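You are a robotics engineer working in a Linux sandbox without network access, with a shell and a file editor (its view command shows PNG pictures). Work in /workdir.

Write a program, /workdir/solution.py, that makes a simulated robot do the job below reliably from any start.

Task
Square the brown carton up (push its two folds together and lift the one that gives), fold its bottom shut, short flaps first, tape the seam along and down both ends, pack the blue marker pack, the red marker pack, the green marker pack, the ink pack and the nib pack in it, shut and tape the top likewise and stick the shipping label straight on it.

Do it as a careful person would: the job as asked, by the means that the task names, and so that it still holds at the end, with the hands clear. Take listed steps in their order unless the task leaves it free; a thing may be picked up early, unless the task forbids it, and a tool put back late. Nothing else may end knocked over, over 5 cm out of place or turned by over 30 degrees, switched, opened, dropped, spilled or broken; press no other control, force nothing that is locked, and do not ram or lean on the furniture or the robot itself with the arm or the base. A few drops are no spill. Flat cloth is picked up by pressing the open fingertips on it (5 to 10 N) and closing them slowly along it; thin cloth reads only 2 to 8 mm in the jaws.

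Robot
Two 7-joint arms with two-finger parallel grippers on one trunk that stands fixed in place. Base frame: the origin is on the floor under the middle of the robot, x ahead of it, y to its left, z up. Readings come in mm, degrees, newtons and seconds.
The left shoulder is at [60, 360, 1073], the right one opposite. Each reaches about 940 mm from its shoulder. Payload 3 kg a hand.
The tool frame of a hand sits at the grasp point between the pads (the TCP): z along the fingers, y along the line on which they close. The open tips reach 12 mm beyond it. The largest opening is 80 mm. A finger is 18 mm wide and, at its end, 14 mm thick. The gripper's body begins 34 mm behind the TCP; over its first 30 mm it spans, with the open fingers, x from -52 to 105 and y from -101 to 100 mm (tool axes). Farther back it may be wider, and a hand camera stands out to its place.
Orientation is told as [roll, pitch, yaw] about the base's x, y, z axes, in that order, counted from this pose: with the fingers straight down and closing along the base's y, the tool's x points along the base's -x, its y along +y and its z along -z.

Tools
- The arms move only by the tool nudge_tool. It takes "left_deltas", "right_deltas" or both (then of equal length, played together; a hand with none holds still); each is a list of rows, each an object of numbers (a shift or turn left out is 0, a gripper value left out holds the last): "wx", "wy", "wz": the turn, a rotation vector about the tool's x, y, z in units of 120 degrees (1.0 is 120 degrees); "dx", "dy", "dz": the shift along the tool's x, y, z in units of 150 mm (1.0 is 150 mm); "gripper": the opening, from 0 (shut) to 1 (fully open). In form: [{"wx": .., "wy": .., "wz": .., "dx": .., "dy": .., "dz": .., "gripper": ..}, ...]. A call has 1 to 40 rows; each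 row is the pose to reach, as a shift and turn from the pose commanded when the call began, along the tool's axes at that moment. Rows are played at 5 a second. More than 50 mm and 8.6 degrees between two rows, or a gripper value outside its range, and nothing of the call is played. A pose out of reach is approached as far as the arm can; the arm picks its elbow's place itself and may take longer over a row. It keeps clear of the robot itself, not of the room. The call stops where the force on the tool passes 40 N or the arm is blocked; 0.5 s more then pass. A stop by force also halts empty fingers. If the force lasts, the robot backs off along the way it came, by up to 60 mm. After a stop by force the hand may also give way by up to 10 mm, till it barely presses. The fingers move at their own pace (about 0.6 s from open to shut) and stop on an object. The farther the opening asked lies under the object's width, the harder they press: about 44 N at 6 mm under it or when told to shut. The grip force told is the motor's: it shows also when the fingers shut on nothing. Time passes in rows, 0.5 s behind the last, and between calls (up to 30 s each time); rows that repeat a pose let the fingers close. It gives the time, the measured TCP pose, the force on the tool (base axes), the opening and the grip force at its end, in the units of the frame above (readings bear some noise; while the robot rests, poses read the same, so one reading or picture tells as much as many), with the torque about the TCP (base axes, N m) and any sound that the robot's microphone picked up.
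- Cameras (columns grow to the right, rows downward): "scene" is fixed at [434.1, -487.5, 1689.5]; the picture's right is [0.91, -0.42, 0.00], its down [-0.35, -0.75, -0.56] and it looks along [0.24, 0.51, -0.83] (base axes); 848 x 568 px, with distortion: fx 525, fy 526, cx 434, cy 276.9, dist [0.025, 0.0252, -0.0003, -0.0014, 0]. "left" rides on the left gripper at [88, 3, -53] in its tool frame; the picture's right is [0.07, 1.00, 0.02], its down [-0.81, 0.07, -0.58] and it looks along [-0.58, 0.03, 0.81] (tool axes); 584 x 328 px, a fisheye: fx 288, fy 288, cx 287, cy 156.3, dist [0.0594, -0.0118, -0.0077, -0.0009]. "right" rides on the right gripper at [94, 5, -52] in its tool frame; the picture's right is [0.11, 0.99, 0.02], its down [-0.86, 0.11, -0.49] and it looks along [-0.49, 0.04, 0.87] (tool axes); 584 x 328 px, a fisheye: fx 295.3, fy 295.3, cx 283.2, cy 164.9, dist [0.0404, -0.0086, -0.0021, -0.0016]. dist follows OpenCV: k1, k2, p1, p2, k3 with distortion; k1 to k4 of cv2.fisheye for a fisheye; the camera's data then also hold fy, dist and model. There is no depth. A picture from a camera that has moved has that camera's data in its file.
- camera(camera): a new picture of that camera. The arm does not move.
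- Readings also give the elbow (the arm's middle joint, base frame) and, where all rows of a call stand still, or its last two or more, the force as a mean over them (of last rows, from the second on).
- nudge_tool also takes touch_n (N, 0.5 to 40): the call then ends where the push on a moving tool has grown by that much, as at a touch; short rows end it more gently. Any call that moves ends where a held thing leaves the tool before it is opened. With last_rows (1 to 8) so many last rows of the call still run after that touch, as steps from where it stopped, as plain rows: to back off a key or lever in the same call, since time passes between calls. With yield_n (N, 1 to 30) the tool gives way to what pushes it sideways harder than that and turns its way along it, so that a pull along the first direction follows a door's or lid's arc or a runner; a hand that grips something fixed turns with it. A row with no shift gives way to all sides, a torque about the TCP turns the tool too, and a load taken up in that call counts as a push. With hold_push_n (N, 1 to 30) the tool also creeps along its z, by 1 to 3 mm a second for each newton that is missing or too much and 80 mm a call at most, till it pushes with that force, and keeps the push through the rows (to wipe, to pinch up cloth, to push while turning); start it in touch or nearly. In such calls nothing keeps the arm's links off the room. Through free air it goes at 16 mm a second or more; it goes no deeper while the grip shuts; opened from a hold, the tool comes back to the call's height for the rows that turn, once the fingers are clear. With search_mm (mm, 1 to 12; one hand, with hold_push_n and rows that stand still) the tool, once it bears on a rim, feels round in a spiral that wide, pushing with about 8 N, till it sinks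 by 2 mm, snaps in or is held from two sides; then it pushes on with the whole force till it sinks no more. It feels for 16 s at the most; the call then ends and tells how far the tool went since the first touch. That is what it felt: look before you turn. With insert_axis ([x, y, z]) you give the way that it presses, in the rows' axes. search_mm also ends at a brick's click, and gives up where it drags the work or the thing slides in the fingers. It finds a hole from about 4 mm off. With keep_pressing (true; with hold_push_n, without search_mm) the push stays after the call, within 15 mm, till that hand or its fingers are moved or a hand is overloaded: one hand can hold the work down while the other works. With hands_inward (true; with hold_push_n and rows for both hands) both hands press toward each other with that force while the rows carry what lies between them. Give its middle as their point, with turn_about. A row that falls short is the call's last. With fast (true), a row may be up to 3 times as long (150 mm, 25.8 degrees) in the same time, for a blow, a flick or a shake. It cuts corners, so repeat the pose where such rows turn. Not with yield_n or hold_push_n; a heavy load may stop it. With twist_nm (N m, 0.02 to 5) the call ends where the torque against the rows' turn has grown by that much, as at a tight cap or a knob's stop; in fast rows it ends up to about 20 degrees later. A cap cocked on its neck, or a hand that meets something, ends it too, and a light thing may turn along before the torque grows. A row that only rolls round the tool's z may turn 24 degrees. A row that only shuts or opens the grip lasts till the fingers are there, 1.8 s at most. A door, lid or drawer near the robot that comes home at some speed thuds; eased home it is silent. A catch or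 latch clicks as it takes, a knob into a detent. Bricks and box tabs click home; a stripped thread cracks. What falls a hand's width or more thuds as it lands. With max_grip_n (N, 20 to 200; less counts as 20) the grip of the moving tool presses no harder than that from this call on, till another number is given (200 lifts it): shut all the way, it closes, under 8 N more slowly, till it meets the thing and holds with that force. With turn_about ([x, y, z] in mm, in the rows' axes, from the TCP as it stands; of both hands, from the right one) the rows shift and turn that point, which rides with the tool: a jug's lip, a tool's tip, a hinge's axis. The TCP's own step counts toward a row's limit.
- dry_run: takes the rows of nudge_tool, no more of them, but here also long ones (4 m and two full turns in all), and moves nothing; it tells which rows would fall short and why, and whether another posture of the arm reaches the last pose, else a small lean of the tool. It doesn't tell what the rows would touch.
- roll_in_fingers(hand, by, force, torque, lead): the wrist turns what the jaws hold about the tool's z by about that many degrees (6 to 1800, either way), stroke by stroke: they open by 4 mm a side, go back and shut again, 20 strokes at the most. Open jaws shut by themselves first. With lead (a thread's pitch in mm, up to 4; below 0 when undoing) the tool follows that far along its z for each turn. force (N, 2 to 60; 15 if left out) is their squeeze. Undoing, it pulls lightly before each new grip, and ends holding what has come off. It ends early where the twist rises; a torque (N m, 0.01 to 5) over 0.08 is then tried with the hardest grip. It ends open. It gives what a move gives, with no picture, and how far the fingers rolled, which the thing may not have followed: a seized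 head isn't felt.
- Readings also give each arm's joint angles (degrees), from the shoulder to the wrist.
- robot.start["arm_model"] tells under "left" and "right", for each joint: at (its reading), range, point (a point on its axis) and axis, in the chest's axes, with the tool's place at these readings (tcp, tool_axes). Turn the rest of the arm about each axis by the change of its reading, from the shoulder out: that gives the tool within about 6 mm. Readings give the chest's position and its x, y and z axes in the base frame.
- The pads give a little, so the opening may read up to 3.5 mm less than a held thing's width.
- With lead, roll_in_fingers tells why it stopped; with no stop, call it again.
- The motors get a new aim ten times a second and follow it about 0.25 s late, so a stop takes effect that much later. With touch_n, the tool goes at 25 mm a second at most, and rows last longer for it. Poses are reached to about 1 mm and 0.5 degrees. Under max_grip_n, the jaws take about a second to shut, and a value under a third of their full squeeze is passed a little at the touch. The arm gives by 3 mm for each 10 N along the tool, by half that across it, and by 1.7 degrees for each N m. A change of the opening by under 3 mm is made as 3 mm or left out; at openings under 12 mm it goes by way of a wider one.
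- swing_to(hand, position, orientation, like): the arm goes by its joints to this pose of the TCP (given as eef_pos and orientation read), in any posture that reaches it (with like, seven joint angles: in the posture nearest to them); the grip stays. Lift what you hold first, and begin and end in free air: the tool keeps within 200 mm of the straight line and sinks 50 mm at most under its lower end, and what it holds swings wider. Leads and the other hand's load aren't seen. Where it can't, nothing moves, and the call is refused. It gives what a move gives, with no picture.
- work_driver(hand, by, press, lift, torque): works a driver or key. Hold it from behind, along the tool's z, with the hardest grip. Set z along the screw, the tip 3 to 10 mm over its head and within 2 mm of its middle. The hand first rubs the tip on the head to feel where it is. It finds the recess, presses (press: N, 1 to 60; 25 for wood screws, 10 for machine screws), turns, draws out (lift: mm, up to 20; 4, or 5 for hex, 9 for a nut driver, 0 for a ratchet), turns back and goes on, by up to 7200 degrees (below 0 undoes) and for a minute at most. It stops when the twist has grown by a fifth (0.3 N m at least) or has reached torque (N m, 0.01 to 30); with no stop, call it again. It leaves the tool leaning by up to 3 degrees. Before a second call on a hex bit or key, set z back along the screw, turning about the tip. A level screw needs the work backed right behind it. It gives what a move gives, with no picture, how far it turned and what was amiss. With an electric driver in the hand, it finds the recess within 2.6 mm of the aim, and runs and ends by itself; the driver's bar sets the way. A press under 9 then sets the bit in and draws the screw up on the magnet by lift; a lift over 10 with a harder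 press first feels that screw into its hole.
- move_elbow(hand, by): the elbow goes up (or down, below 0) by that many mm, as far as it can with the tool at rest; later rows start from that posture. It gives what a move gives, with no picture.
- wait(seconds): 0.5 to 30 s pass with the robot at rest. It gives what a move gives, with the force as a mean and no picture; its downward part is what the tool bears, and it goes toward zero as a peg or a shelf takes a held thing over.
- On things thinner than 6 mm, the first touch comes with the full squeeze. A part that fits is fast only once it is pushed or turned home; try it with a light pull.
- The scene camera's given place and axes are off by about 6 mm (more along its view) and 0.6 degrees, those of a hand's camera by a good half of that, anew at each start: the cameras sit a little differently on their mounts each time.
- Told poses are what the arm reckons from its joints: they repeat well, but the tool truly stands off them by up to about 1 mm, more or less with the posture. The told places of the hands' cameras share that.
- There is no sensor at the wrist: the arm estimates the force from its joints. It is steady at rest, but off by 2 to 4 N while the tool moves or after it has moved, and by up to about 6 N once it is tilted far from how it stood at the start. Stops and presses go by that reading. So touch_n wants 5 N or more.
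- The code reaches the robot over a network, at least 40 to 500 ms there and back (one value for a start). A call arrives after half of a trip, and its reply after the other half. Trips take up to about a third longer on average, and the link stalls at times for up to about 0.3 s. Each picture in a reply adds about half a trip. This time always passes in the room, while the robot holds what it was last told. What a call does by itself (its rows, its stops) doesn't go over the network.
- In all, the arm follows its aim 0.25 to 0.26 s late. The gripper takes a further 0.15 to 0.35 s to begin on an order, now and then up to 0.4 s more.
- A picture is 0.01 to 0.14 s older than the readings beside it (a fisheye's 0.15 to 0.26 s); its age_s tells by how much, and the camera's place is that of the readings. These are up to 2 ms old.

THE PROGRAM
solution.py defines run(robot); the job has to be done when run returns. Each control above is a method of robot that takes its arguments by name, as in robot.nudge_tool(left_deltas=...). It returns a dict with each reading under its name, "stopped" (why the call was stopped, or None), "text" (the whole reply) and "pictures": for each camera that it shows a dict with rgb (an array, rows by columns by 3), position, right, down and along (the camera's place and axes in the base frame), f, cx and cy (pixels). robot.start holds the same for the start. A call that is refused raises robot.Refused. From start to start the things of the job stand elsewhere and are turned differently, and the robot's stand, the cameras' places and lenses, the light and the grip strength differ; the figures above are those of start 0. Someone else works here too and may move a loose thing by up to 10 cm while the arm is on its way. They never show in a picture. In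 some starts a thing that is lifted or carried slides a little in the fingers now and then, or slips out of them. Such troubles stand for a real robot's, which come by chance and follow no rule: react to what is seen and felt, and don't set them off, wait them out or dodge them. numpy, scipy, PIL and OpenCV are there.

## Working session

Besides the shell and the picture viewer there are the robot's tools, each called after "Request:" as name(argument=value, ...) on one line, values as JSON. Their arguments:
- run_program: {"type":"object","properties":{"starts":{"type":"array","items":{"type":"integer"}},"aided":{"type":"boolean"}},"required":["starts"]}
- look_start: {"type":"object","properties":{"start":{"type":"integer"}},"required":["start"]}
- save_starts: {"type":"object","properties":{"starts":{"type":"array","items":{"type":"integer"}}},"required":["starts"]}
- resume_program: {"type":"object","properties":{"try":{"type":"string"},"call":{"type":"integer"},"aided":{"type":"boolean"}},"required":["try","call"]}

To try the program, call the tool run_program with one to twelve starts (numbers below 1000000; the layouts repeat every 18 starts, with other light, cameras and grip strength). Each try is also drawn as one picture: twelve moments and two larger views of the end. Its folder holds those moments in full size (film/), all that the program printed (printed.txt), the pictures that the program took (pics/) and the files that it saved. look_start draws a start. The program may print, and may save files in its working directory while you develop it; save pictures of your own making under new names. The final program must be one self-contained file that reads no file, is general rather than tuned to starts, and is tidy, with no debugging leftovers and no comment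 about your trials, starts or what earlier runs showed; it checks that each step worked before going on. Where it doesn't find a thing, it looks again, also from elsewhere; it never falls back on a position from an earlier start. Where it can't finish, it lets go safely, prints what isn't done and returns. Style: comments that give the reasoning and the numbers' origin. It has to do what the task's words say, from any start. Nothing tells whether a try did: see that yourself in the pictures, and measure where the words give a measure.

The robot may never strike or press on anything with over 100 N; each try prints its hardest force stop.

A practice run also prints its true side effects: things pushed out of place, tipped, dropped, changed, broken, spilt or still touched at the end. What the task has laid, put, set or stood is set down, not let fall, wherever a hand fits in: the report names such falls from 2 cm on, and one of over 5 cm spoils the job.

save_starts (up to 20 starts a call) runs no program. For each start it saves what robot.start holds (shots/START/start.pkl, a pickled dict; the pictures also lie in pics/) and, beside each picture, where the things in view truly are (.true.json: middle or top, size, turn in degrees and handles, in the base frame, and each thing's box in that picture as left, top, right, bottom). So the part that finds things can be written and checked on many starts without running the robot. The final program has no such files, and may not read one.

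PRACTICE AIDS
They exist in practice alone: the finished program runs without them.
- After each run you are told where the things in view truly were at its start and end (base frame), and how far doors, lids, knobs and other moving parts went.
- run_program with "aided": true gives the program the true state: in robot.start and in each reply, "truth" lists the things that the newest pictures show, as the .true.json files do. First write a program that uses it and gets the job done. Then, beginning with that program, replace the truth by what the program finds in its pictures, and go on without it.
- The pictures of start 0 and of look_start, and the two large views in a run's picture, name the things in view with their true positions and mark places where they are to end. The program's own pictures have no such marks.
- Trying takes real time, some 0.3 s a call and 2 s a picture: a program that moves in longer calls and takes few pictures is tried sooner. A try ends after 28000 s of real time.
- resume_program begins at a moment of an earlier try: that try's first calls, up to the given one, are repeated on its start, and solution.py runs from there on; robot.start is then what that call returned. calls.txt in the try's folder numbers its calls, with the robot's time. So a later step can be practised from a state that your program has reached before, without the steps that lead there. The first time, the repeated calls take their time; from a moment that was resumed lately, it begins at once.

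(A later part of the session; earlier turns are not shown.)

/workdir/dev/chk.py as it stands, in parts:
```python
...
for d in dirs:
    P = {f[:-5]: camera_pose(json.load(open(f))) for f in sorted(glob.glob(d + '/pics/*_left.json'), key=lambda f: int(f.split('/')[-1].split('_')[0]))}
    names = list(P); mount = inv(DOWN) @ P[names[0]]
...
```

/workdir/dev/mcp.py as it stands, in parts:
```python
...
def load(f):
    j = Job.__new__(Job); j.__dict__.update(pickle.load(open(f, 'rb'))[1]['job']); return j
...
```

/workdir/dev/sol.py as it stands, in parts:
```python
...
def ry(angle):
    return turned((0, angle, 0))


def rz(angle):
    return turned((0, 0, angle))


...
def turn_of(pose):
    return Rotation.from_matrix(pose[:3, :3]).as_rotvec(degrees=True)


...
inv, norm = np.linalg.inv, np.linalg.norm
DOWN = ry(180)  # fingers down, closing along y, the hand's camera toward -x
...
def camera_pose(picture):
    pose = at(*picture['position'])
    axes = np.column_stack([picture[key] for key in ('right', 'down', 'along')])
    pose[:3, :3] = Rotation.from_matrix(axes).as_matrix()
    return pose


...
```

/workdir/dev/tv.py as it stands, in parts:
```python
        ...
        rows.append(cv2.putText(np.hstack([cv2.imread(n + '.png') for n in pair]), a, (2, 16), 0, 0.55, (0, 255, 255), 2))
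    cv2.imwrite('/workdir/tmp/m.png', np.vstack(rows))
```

View /workdir/tmp/c0.png

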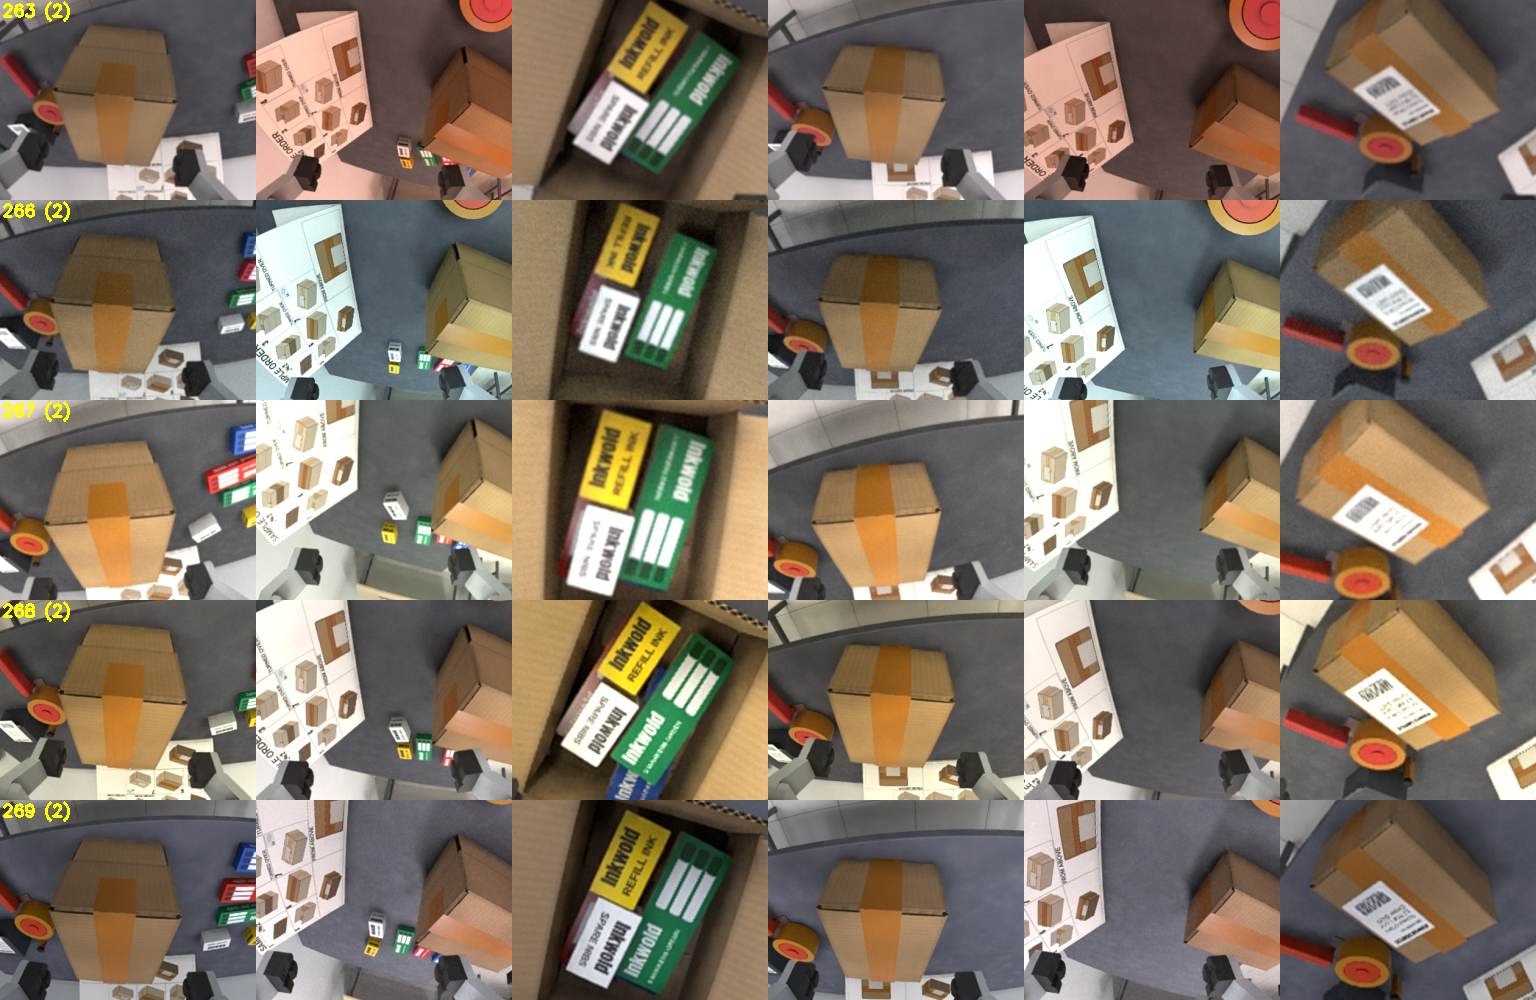

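View /workdir/tmp/c1.png

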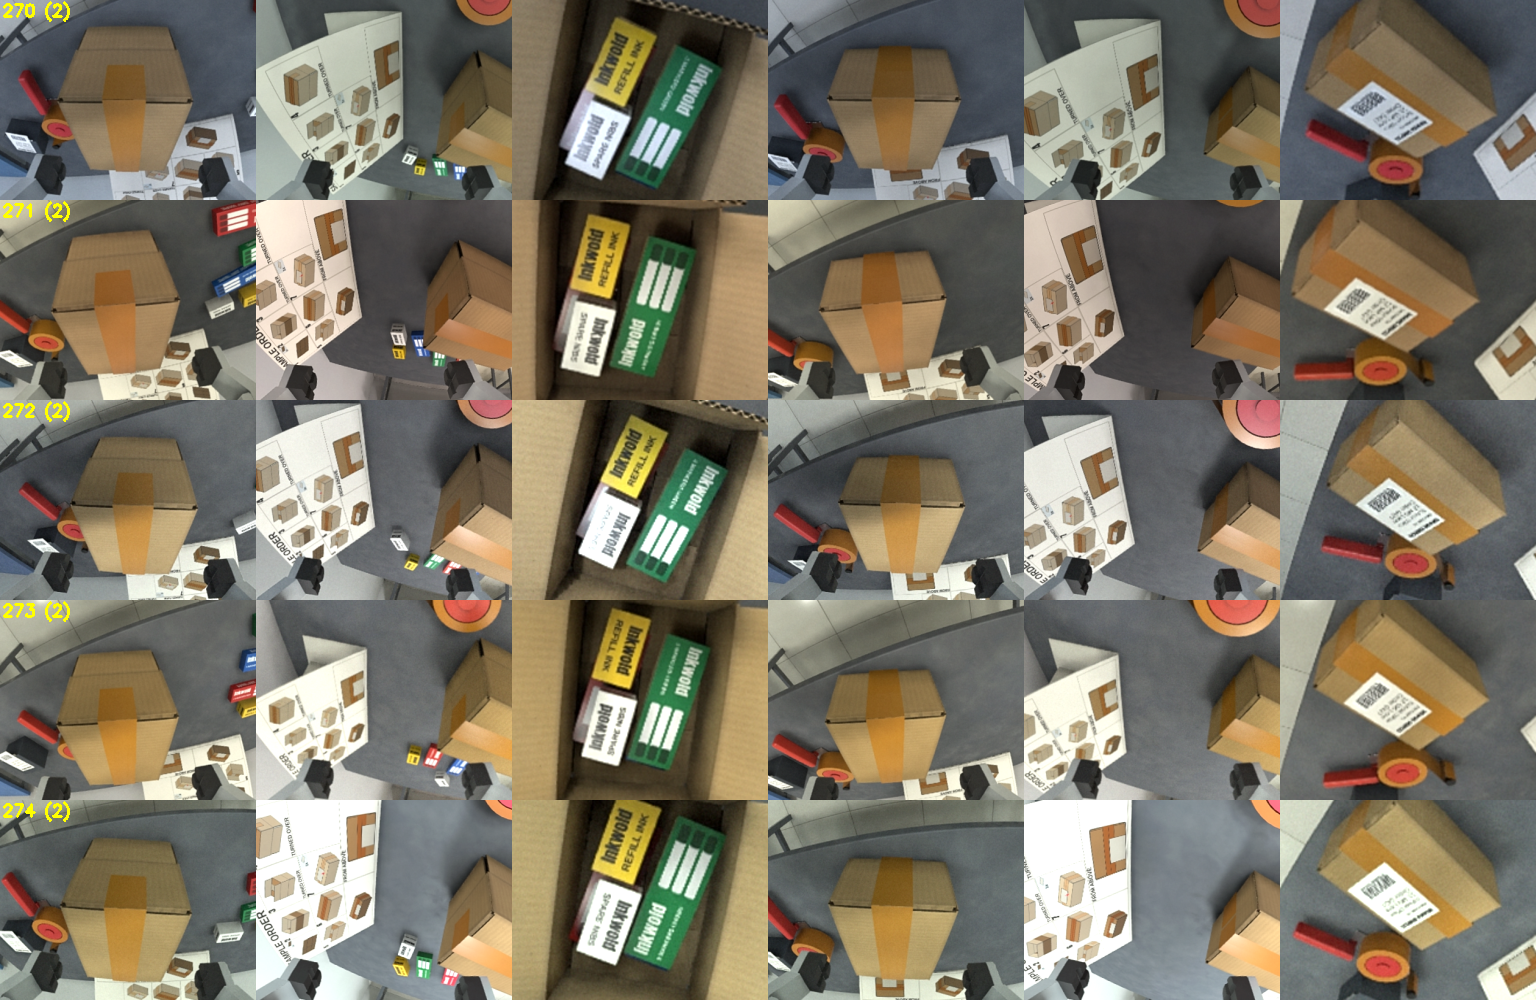

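View /workdir/tmp/c2.png

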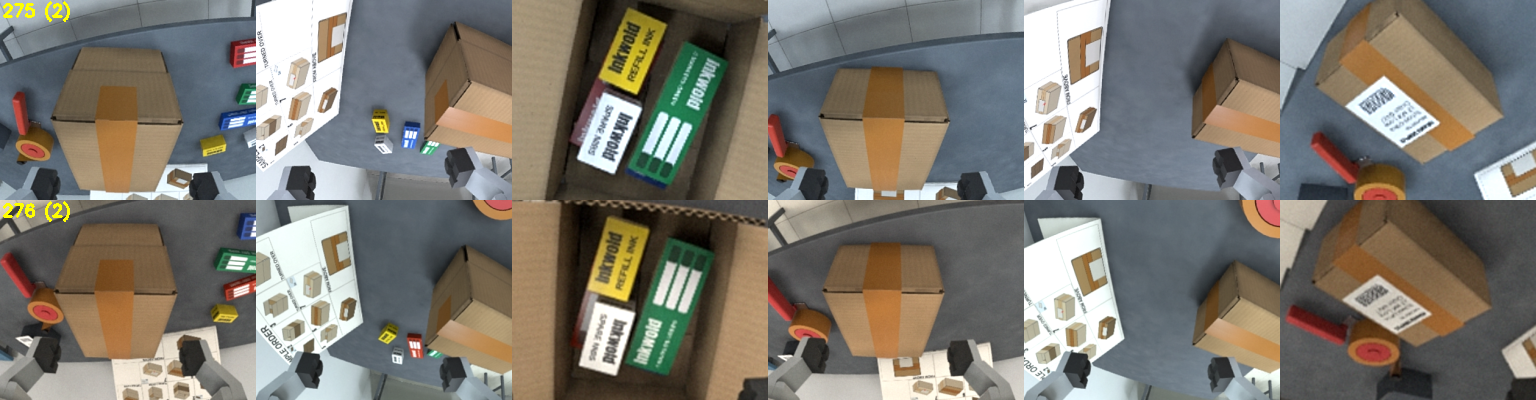

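```bash
cd /workdir/dev; python3 - <<'E'
import glob, json
from sol import *
ims=[]
for d in sorted(glob.glob('/workdir/runs/138_*')):
    P = {f[:-5]: camera_pose(json.load(open(f))) for f in sorted(glob.glob(d + '/pics/*_left.json'), key=lambda f: int(f.split('/')[-1].split('_')[0]))}
    names = list(P); mount = inv(DOWN) @ P[names[0]]
    inside=[n for n in names if norm(turn_of(inv(rz(-75) @ ry(22) @ DOWN @ mount) @ P[n])) < 3]
    def red(n):
        h=cv2.cvtColor(cv2.imread(n+'.png')[64:264,192:392],cv2.COLOR_BGR2HSV); return (((h[...,0]<5)|(h[...,0]>172))&(h[...,1]>120)).sum()
    a=cv2.imread(max(inside,key=red)+'.png')[54:274,182:402]; a=np.clip(a*1.35,0,255).astype(np.uint8)
    cv2.putText(a,d[-3:],(2,16),0,.55,(0,255,255),2); ims.append(a)
cv2.imwrite('/workdir/tmp/m.png',np.vstack([np.hstack(ims[:6]),np.hstack(ims[6:])]))
E
cd ..; grep -nE "open\(|pickle|truth|SPY|imwrite|print\(|sleep|\.wait\(|^import|^from" solution.py; grep -niE "#.*\b(run|runs|try|tries|trial|trials|start [0-9]|earlier|debug|todo)\b" solution.py; cmp solution.py dev/final_run138.py && echo unchanged
```

```text
9:import contextlib
10:import itertools
11:import re
13:import cv2
14:import numpy as np
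15:from scipy.optimize import least_squares, minimize
16:from scipy.spatial.transform import Rotation
845:            print('not done:', ', '.join(name for name, _ in steps))
854:            print(f'{name}: {trouble}')
1785:            print('the label is not straight')
115:# The erected carton. Its frame stands on the table under its middle; x runs along the seam.
580:        facing = to_camera[2] > sin(12) * norm(to_camera)  # a flatter view runs the places together
893:                # A straight way then, turning as the joints would: the shortest turn may run into a stop.
1529:        if self.shorts == TAPED:  # an earlier attempt got as far as the cut, and may have lost the gun after it
unchanged
```

View /workdir/tmp/m.png

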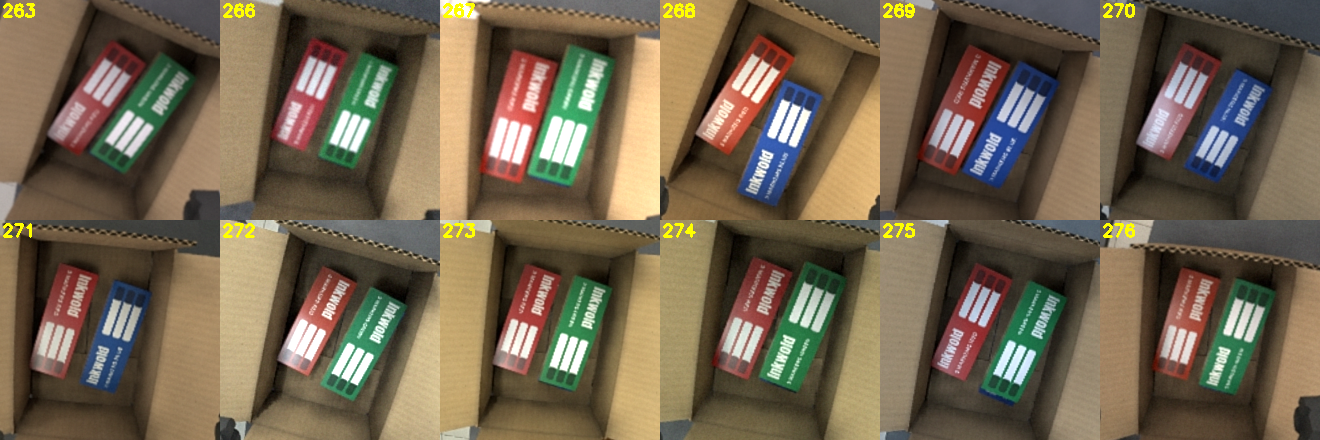

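```bash
cd /workdir/dev; python3 - <<'E'
import glob, json
from sol import *
ims=[]
for d in sorted(glob.glob('/workdir/runs/138_*')):
    P = {f[:-5]: camera_pose(json.load(open(f))) for f in sorted(glob.glob(d + '/pics/*_left.json'), key=lambda f: int(f.split('/')[-1].split('_')[0]))}
    names = list(P); mount = inv(DOWN) @ P[names[0]]
    inside=[n for n in names if norm(turn_of(inv(rz(-75) @ ry(22) @ DOWN @ mount) @ P[n])) < 3]
    a=cv2.imread(inside[0]+'.png')[54:274,182:402]; a=np.clip(a*1.35,0,255).astype(np.uint8)
    cv2.putText(a,d[-3:],(2,16),0,.55,(0,255,255),2); ims.append(a)
cv2.imwrite('/workdir/tmp/m.png',np.vstack([np.hstack(ims[:6]),np.hstack(ims[6:])]))
E
```

```text
(no output)
```

View /workdir/tmp/m.png

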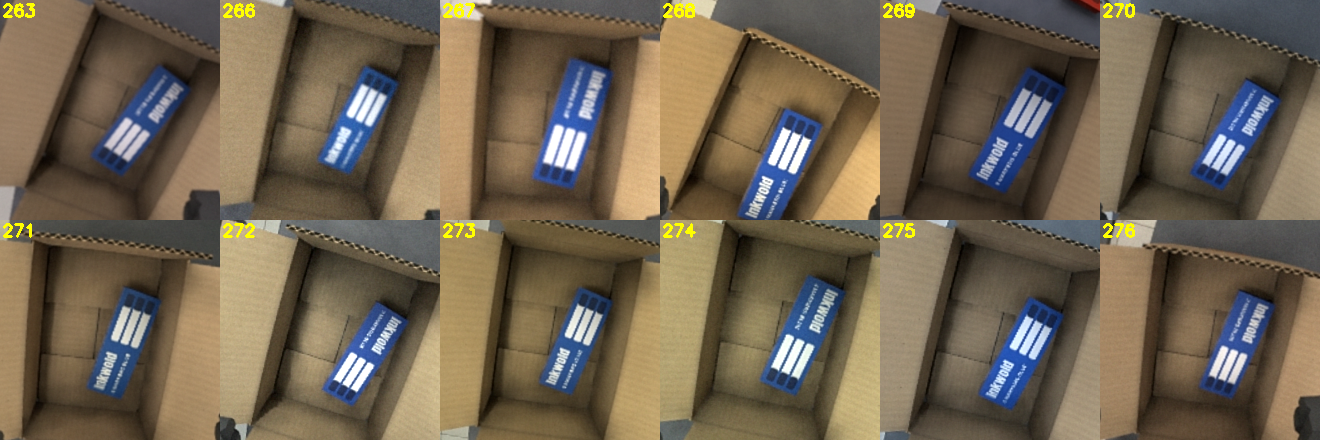

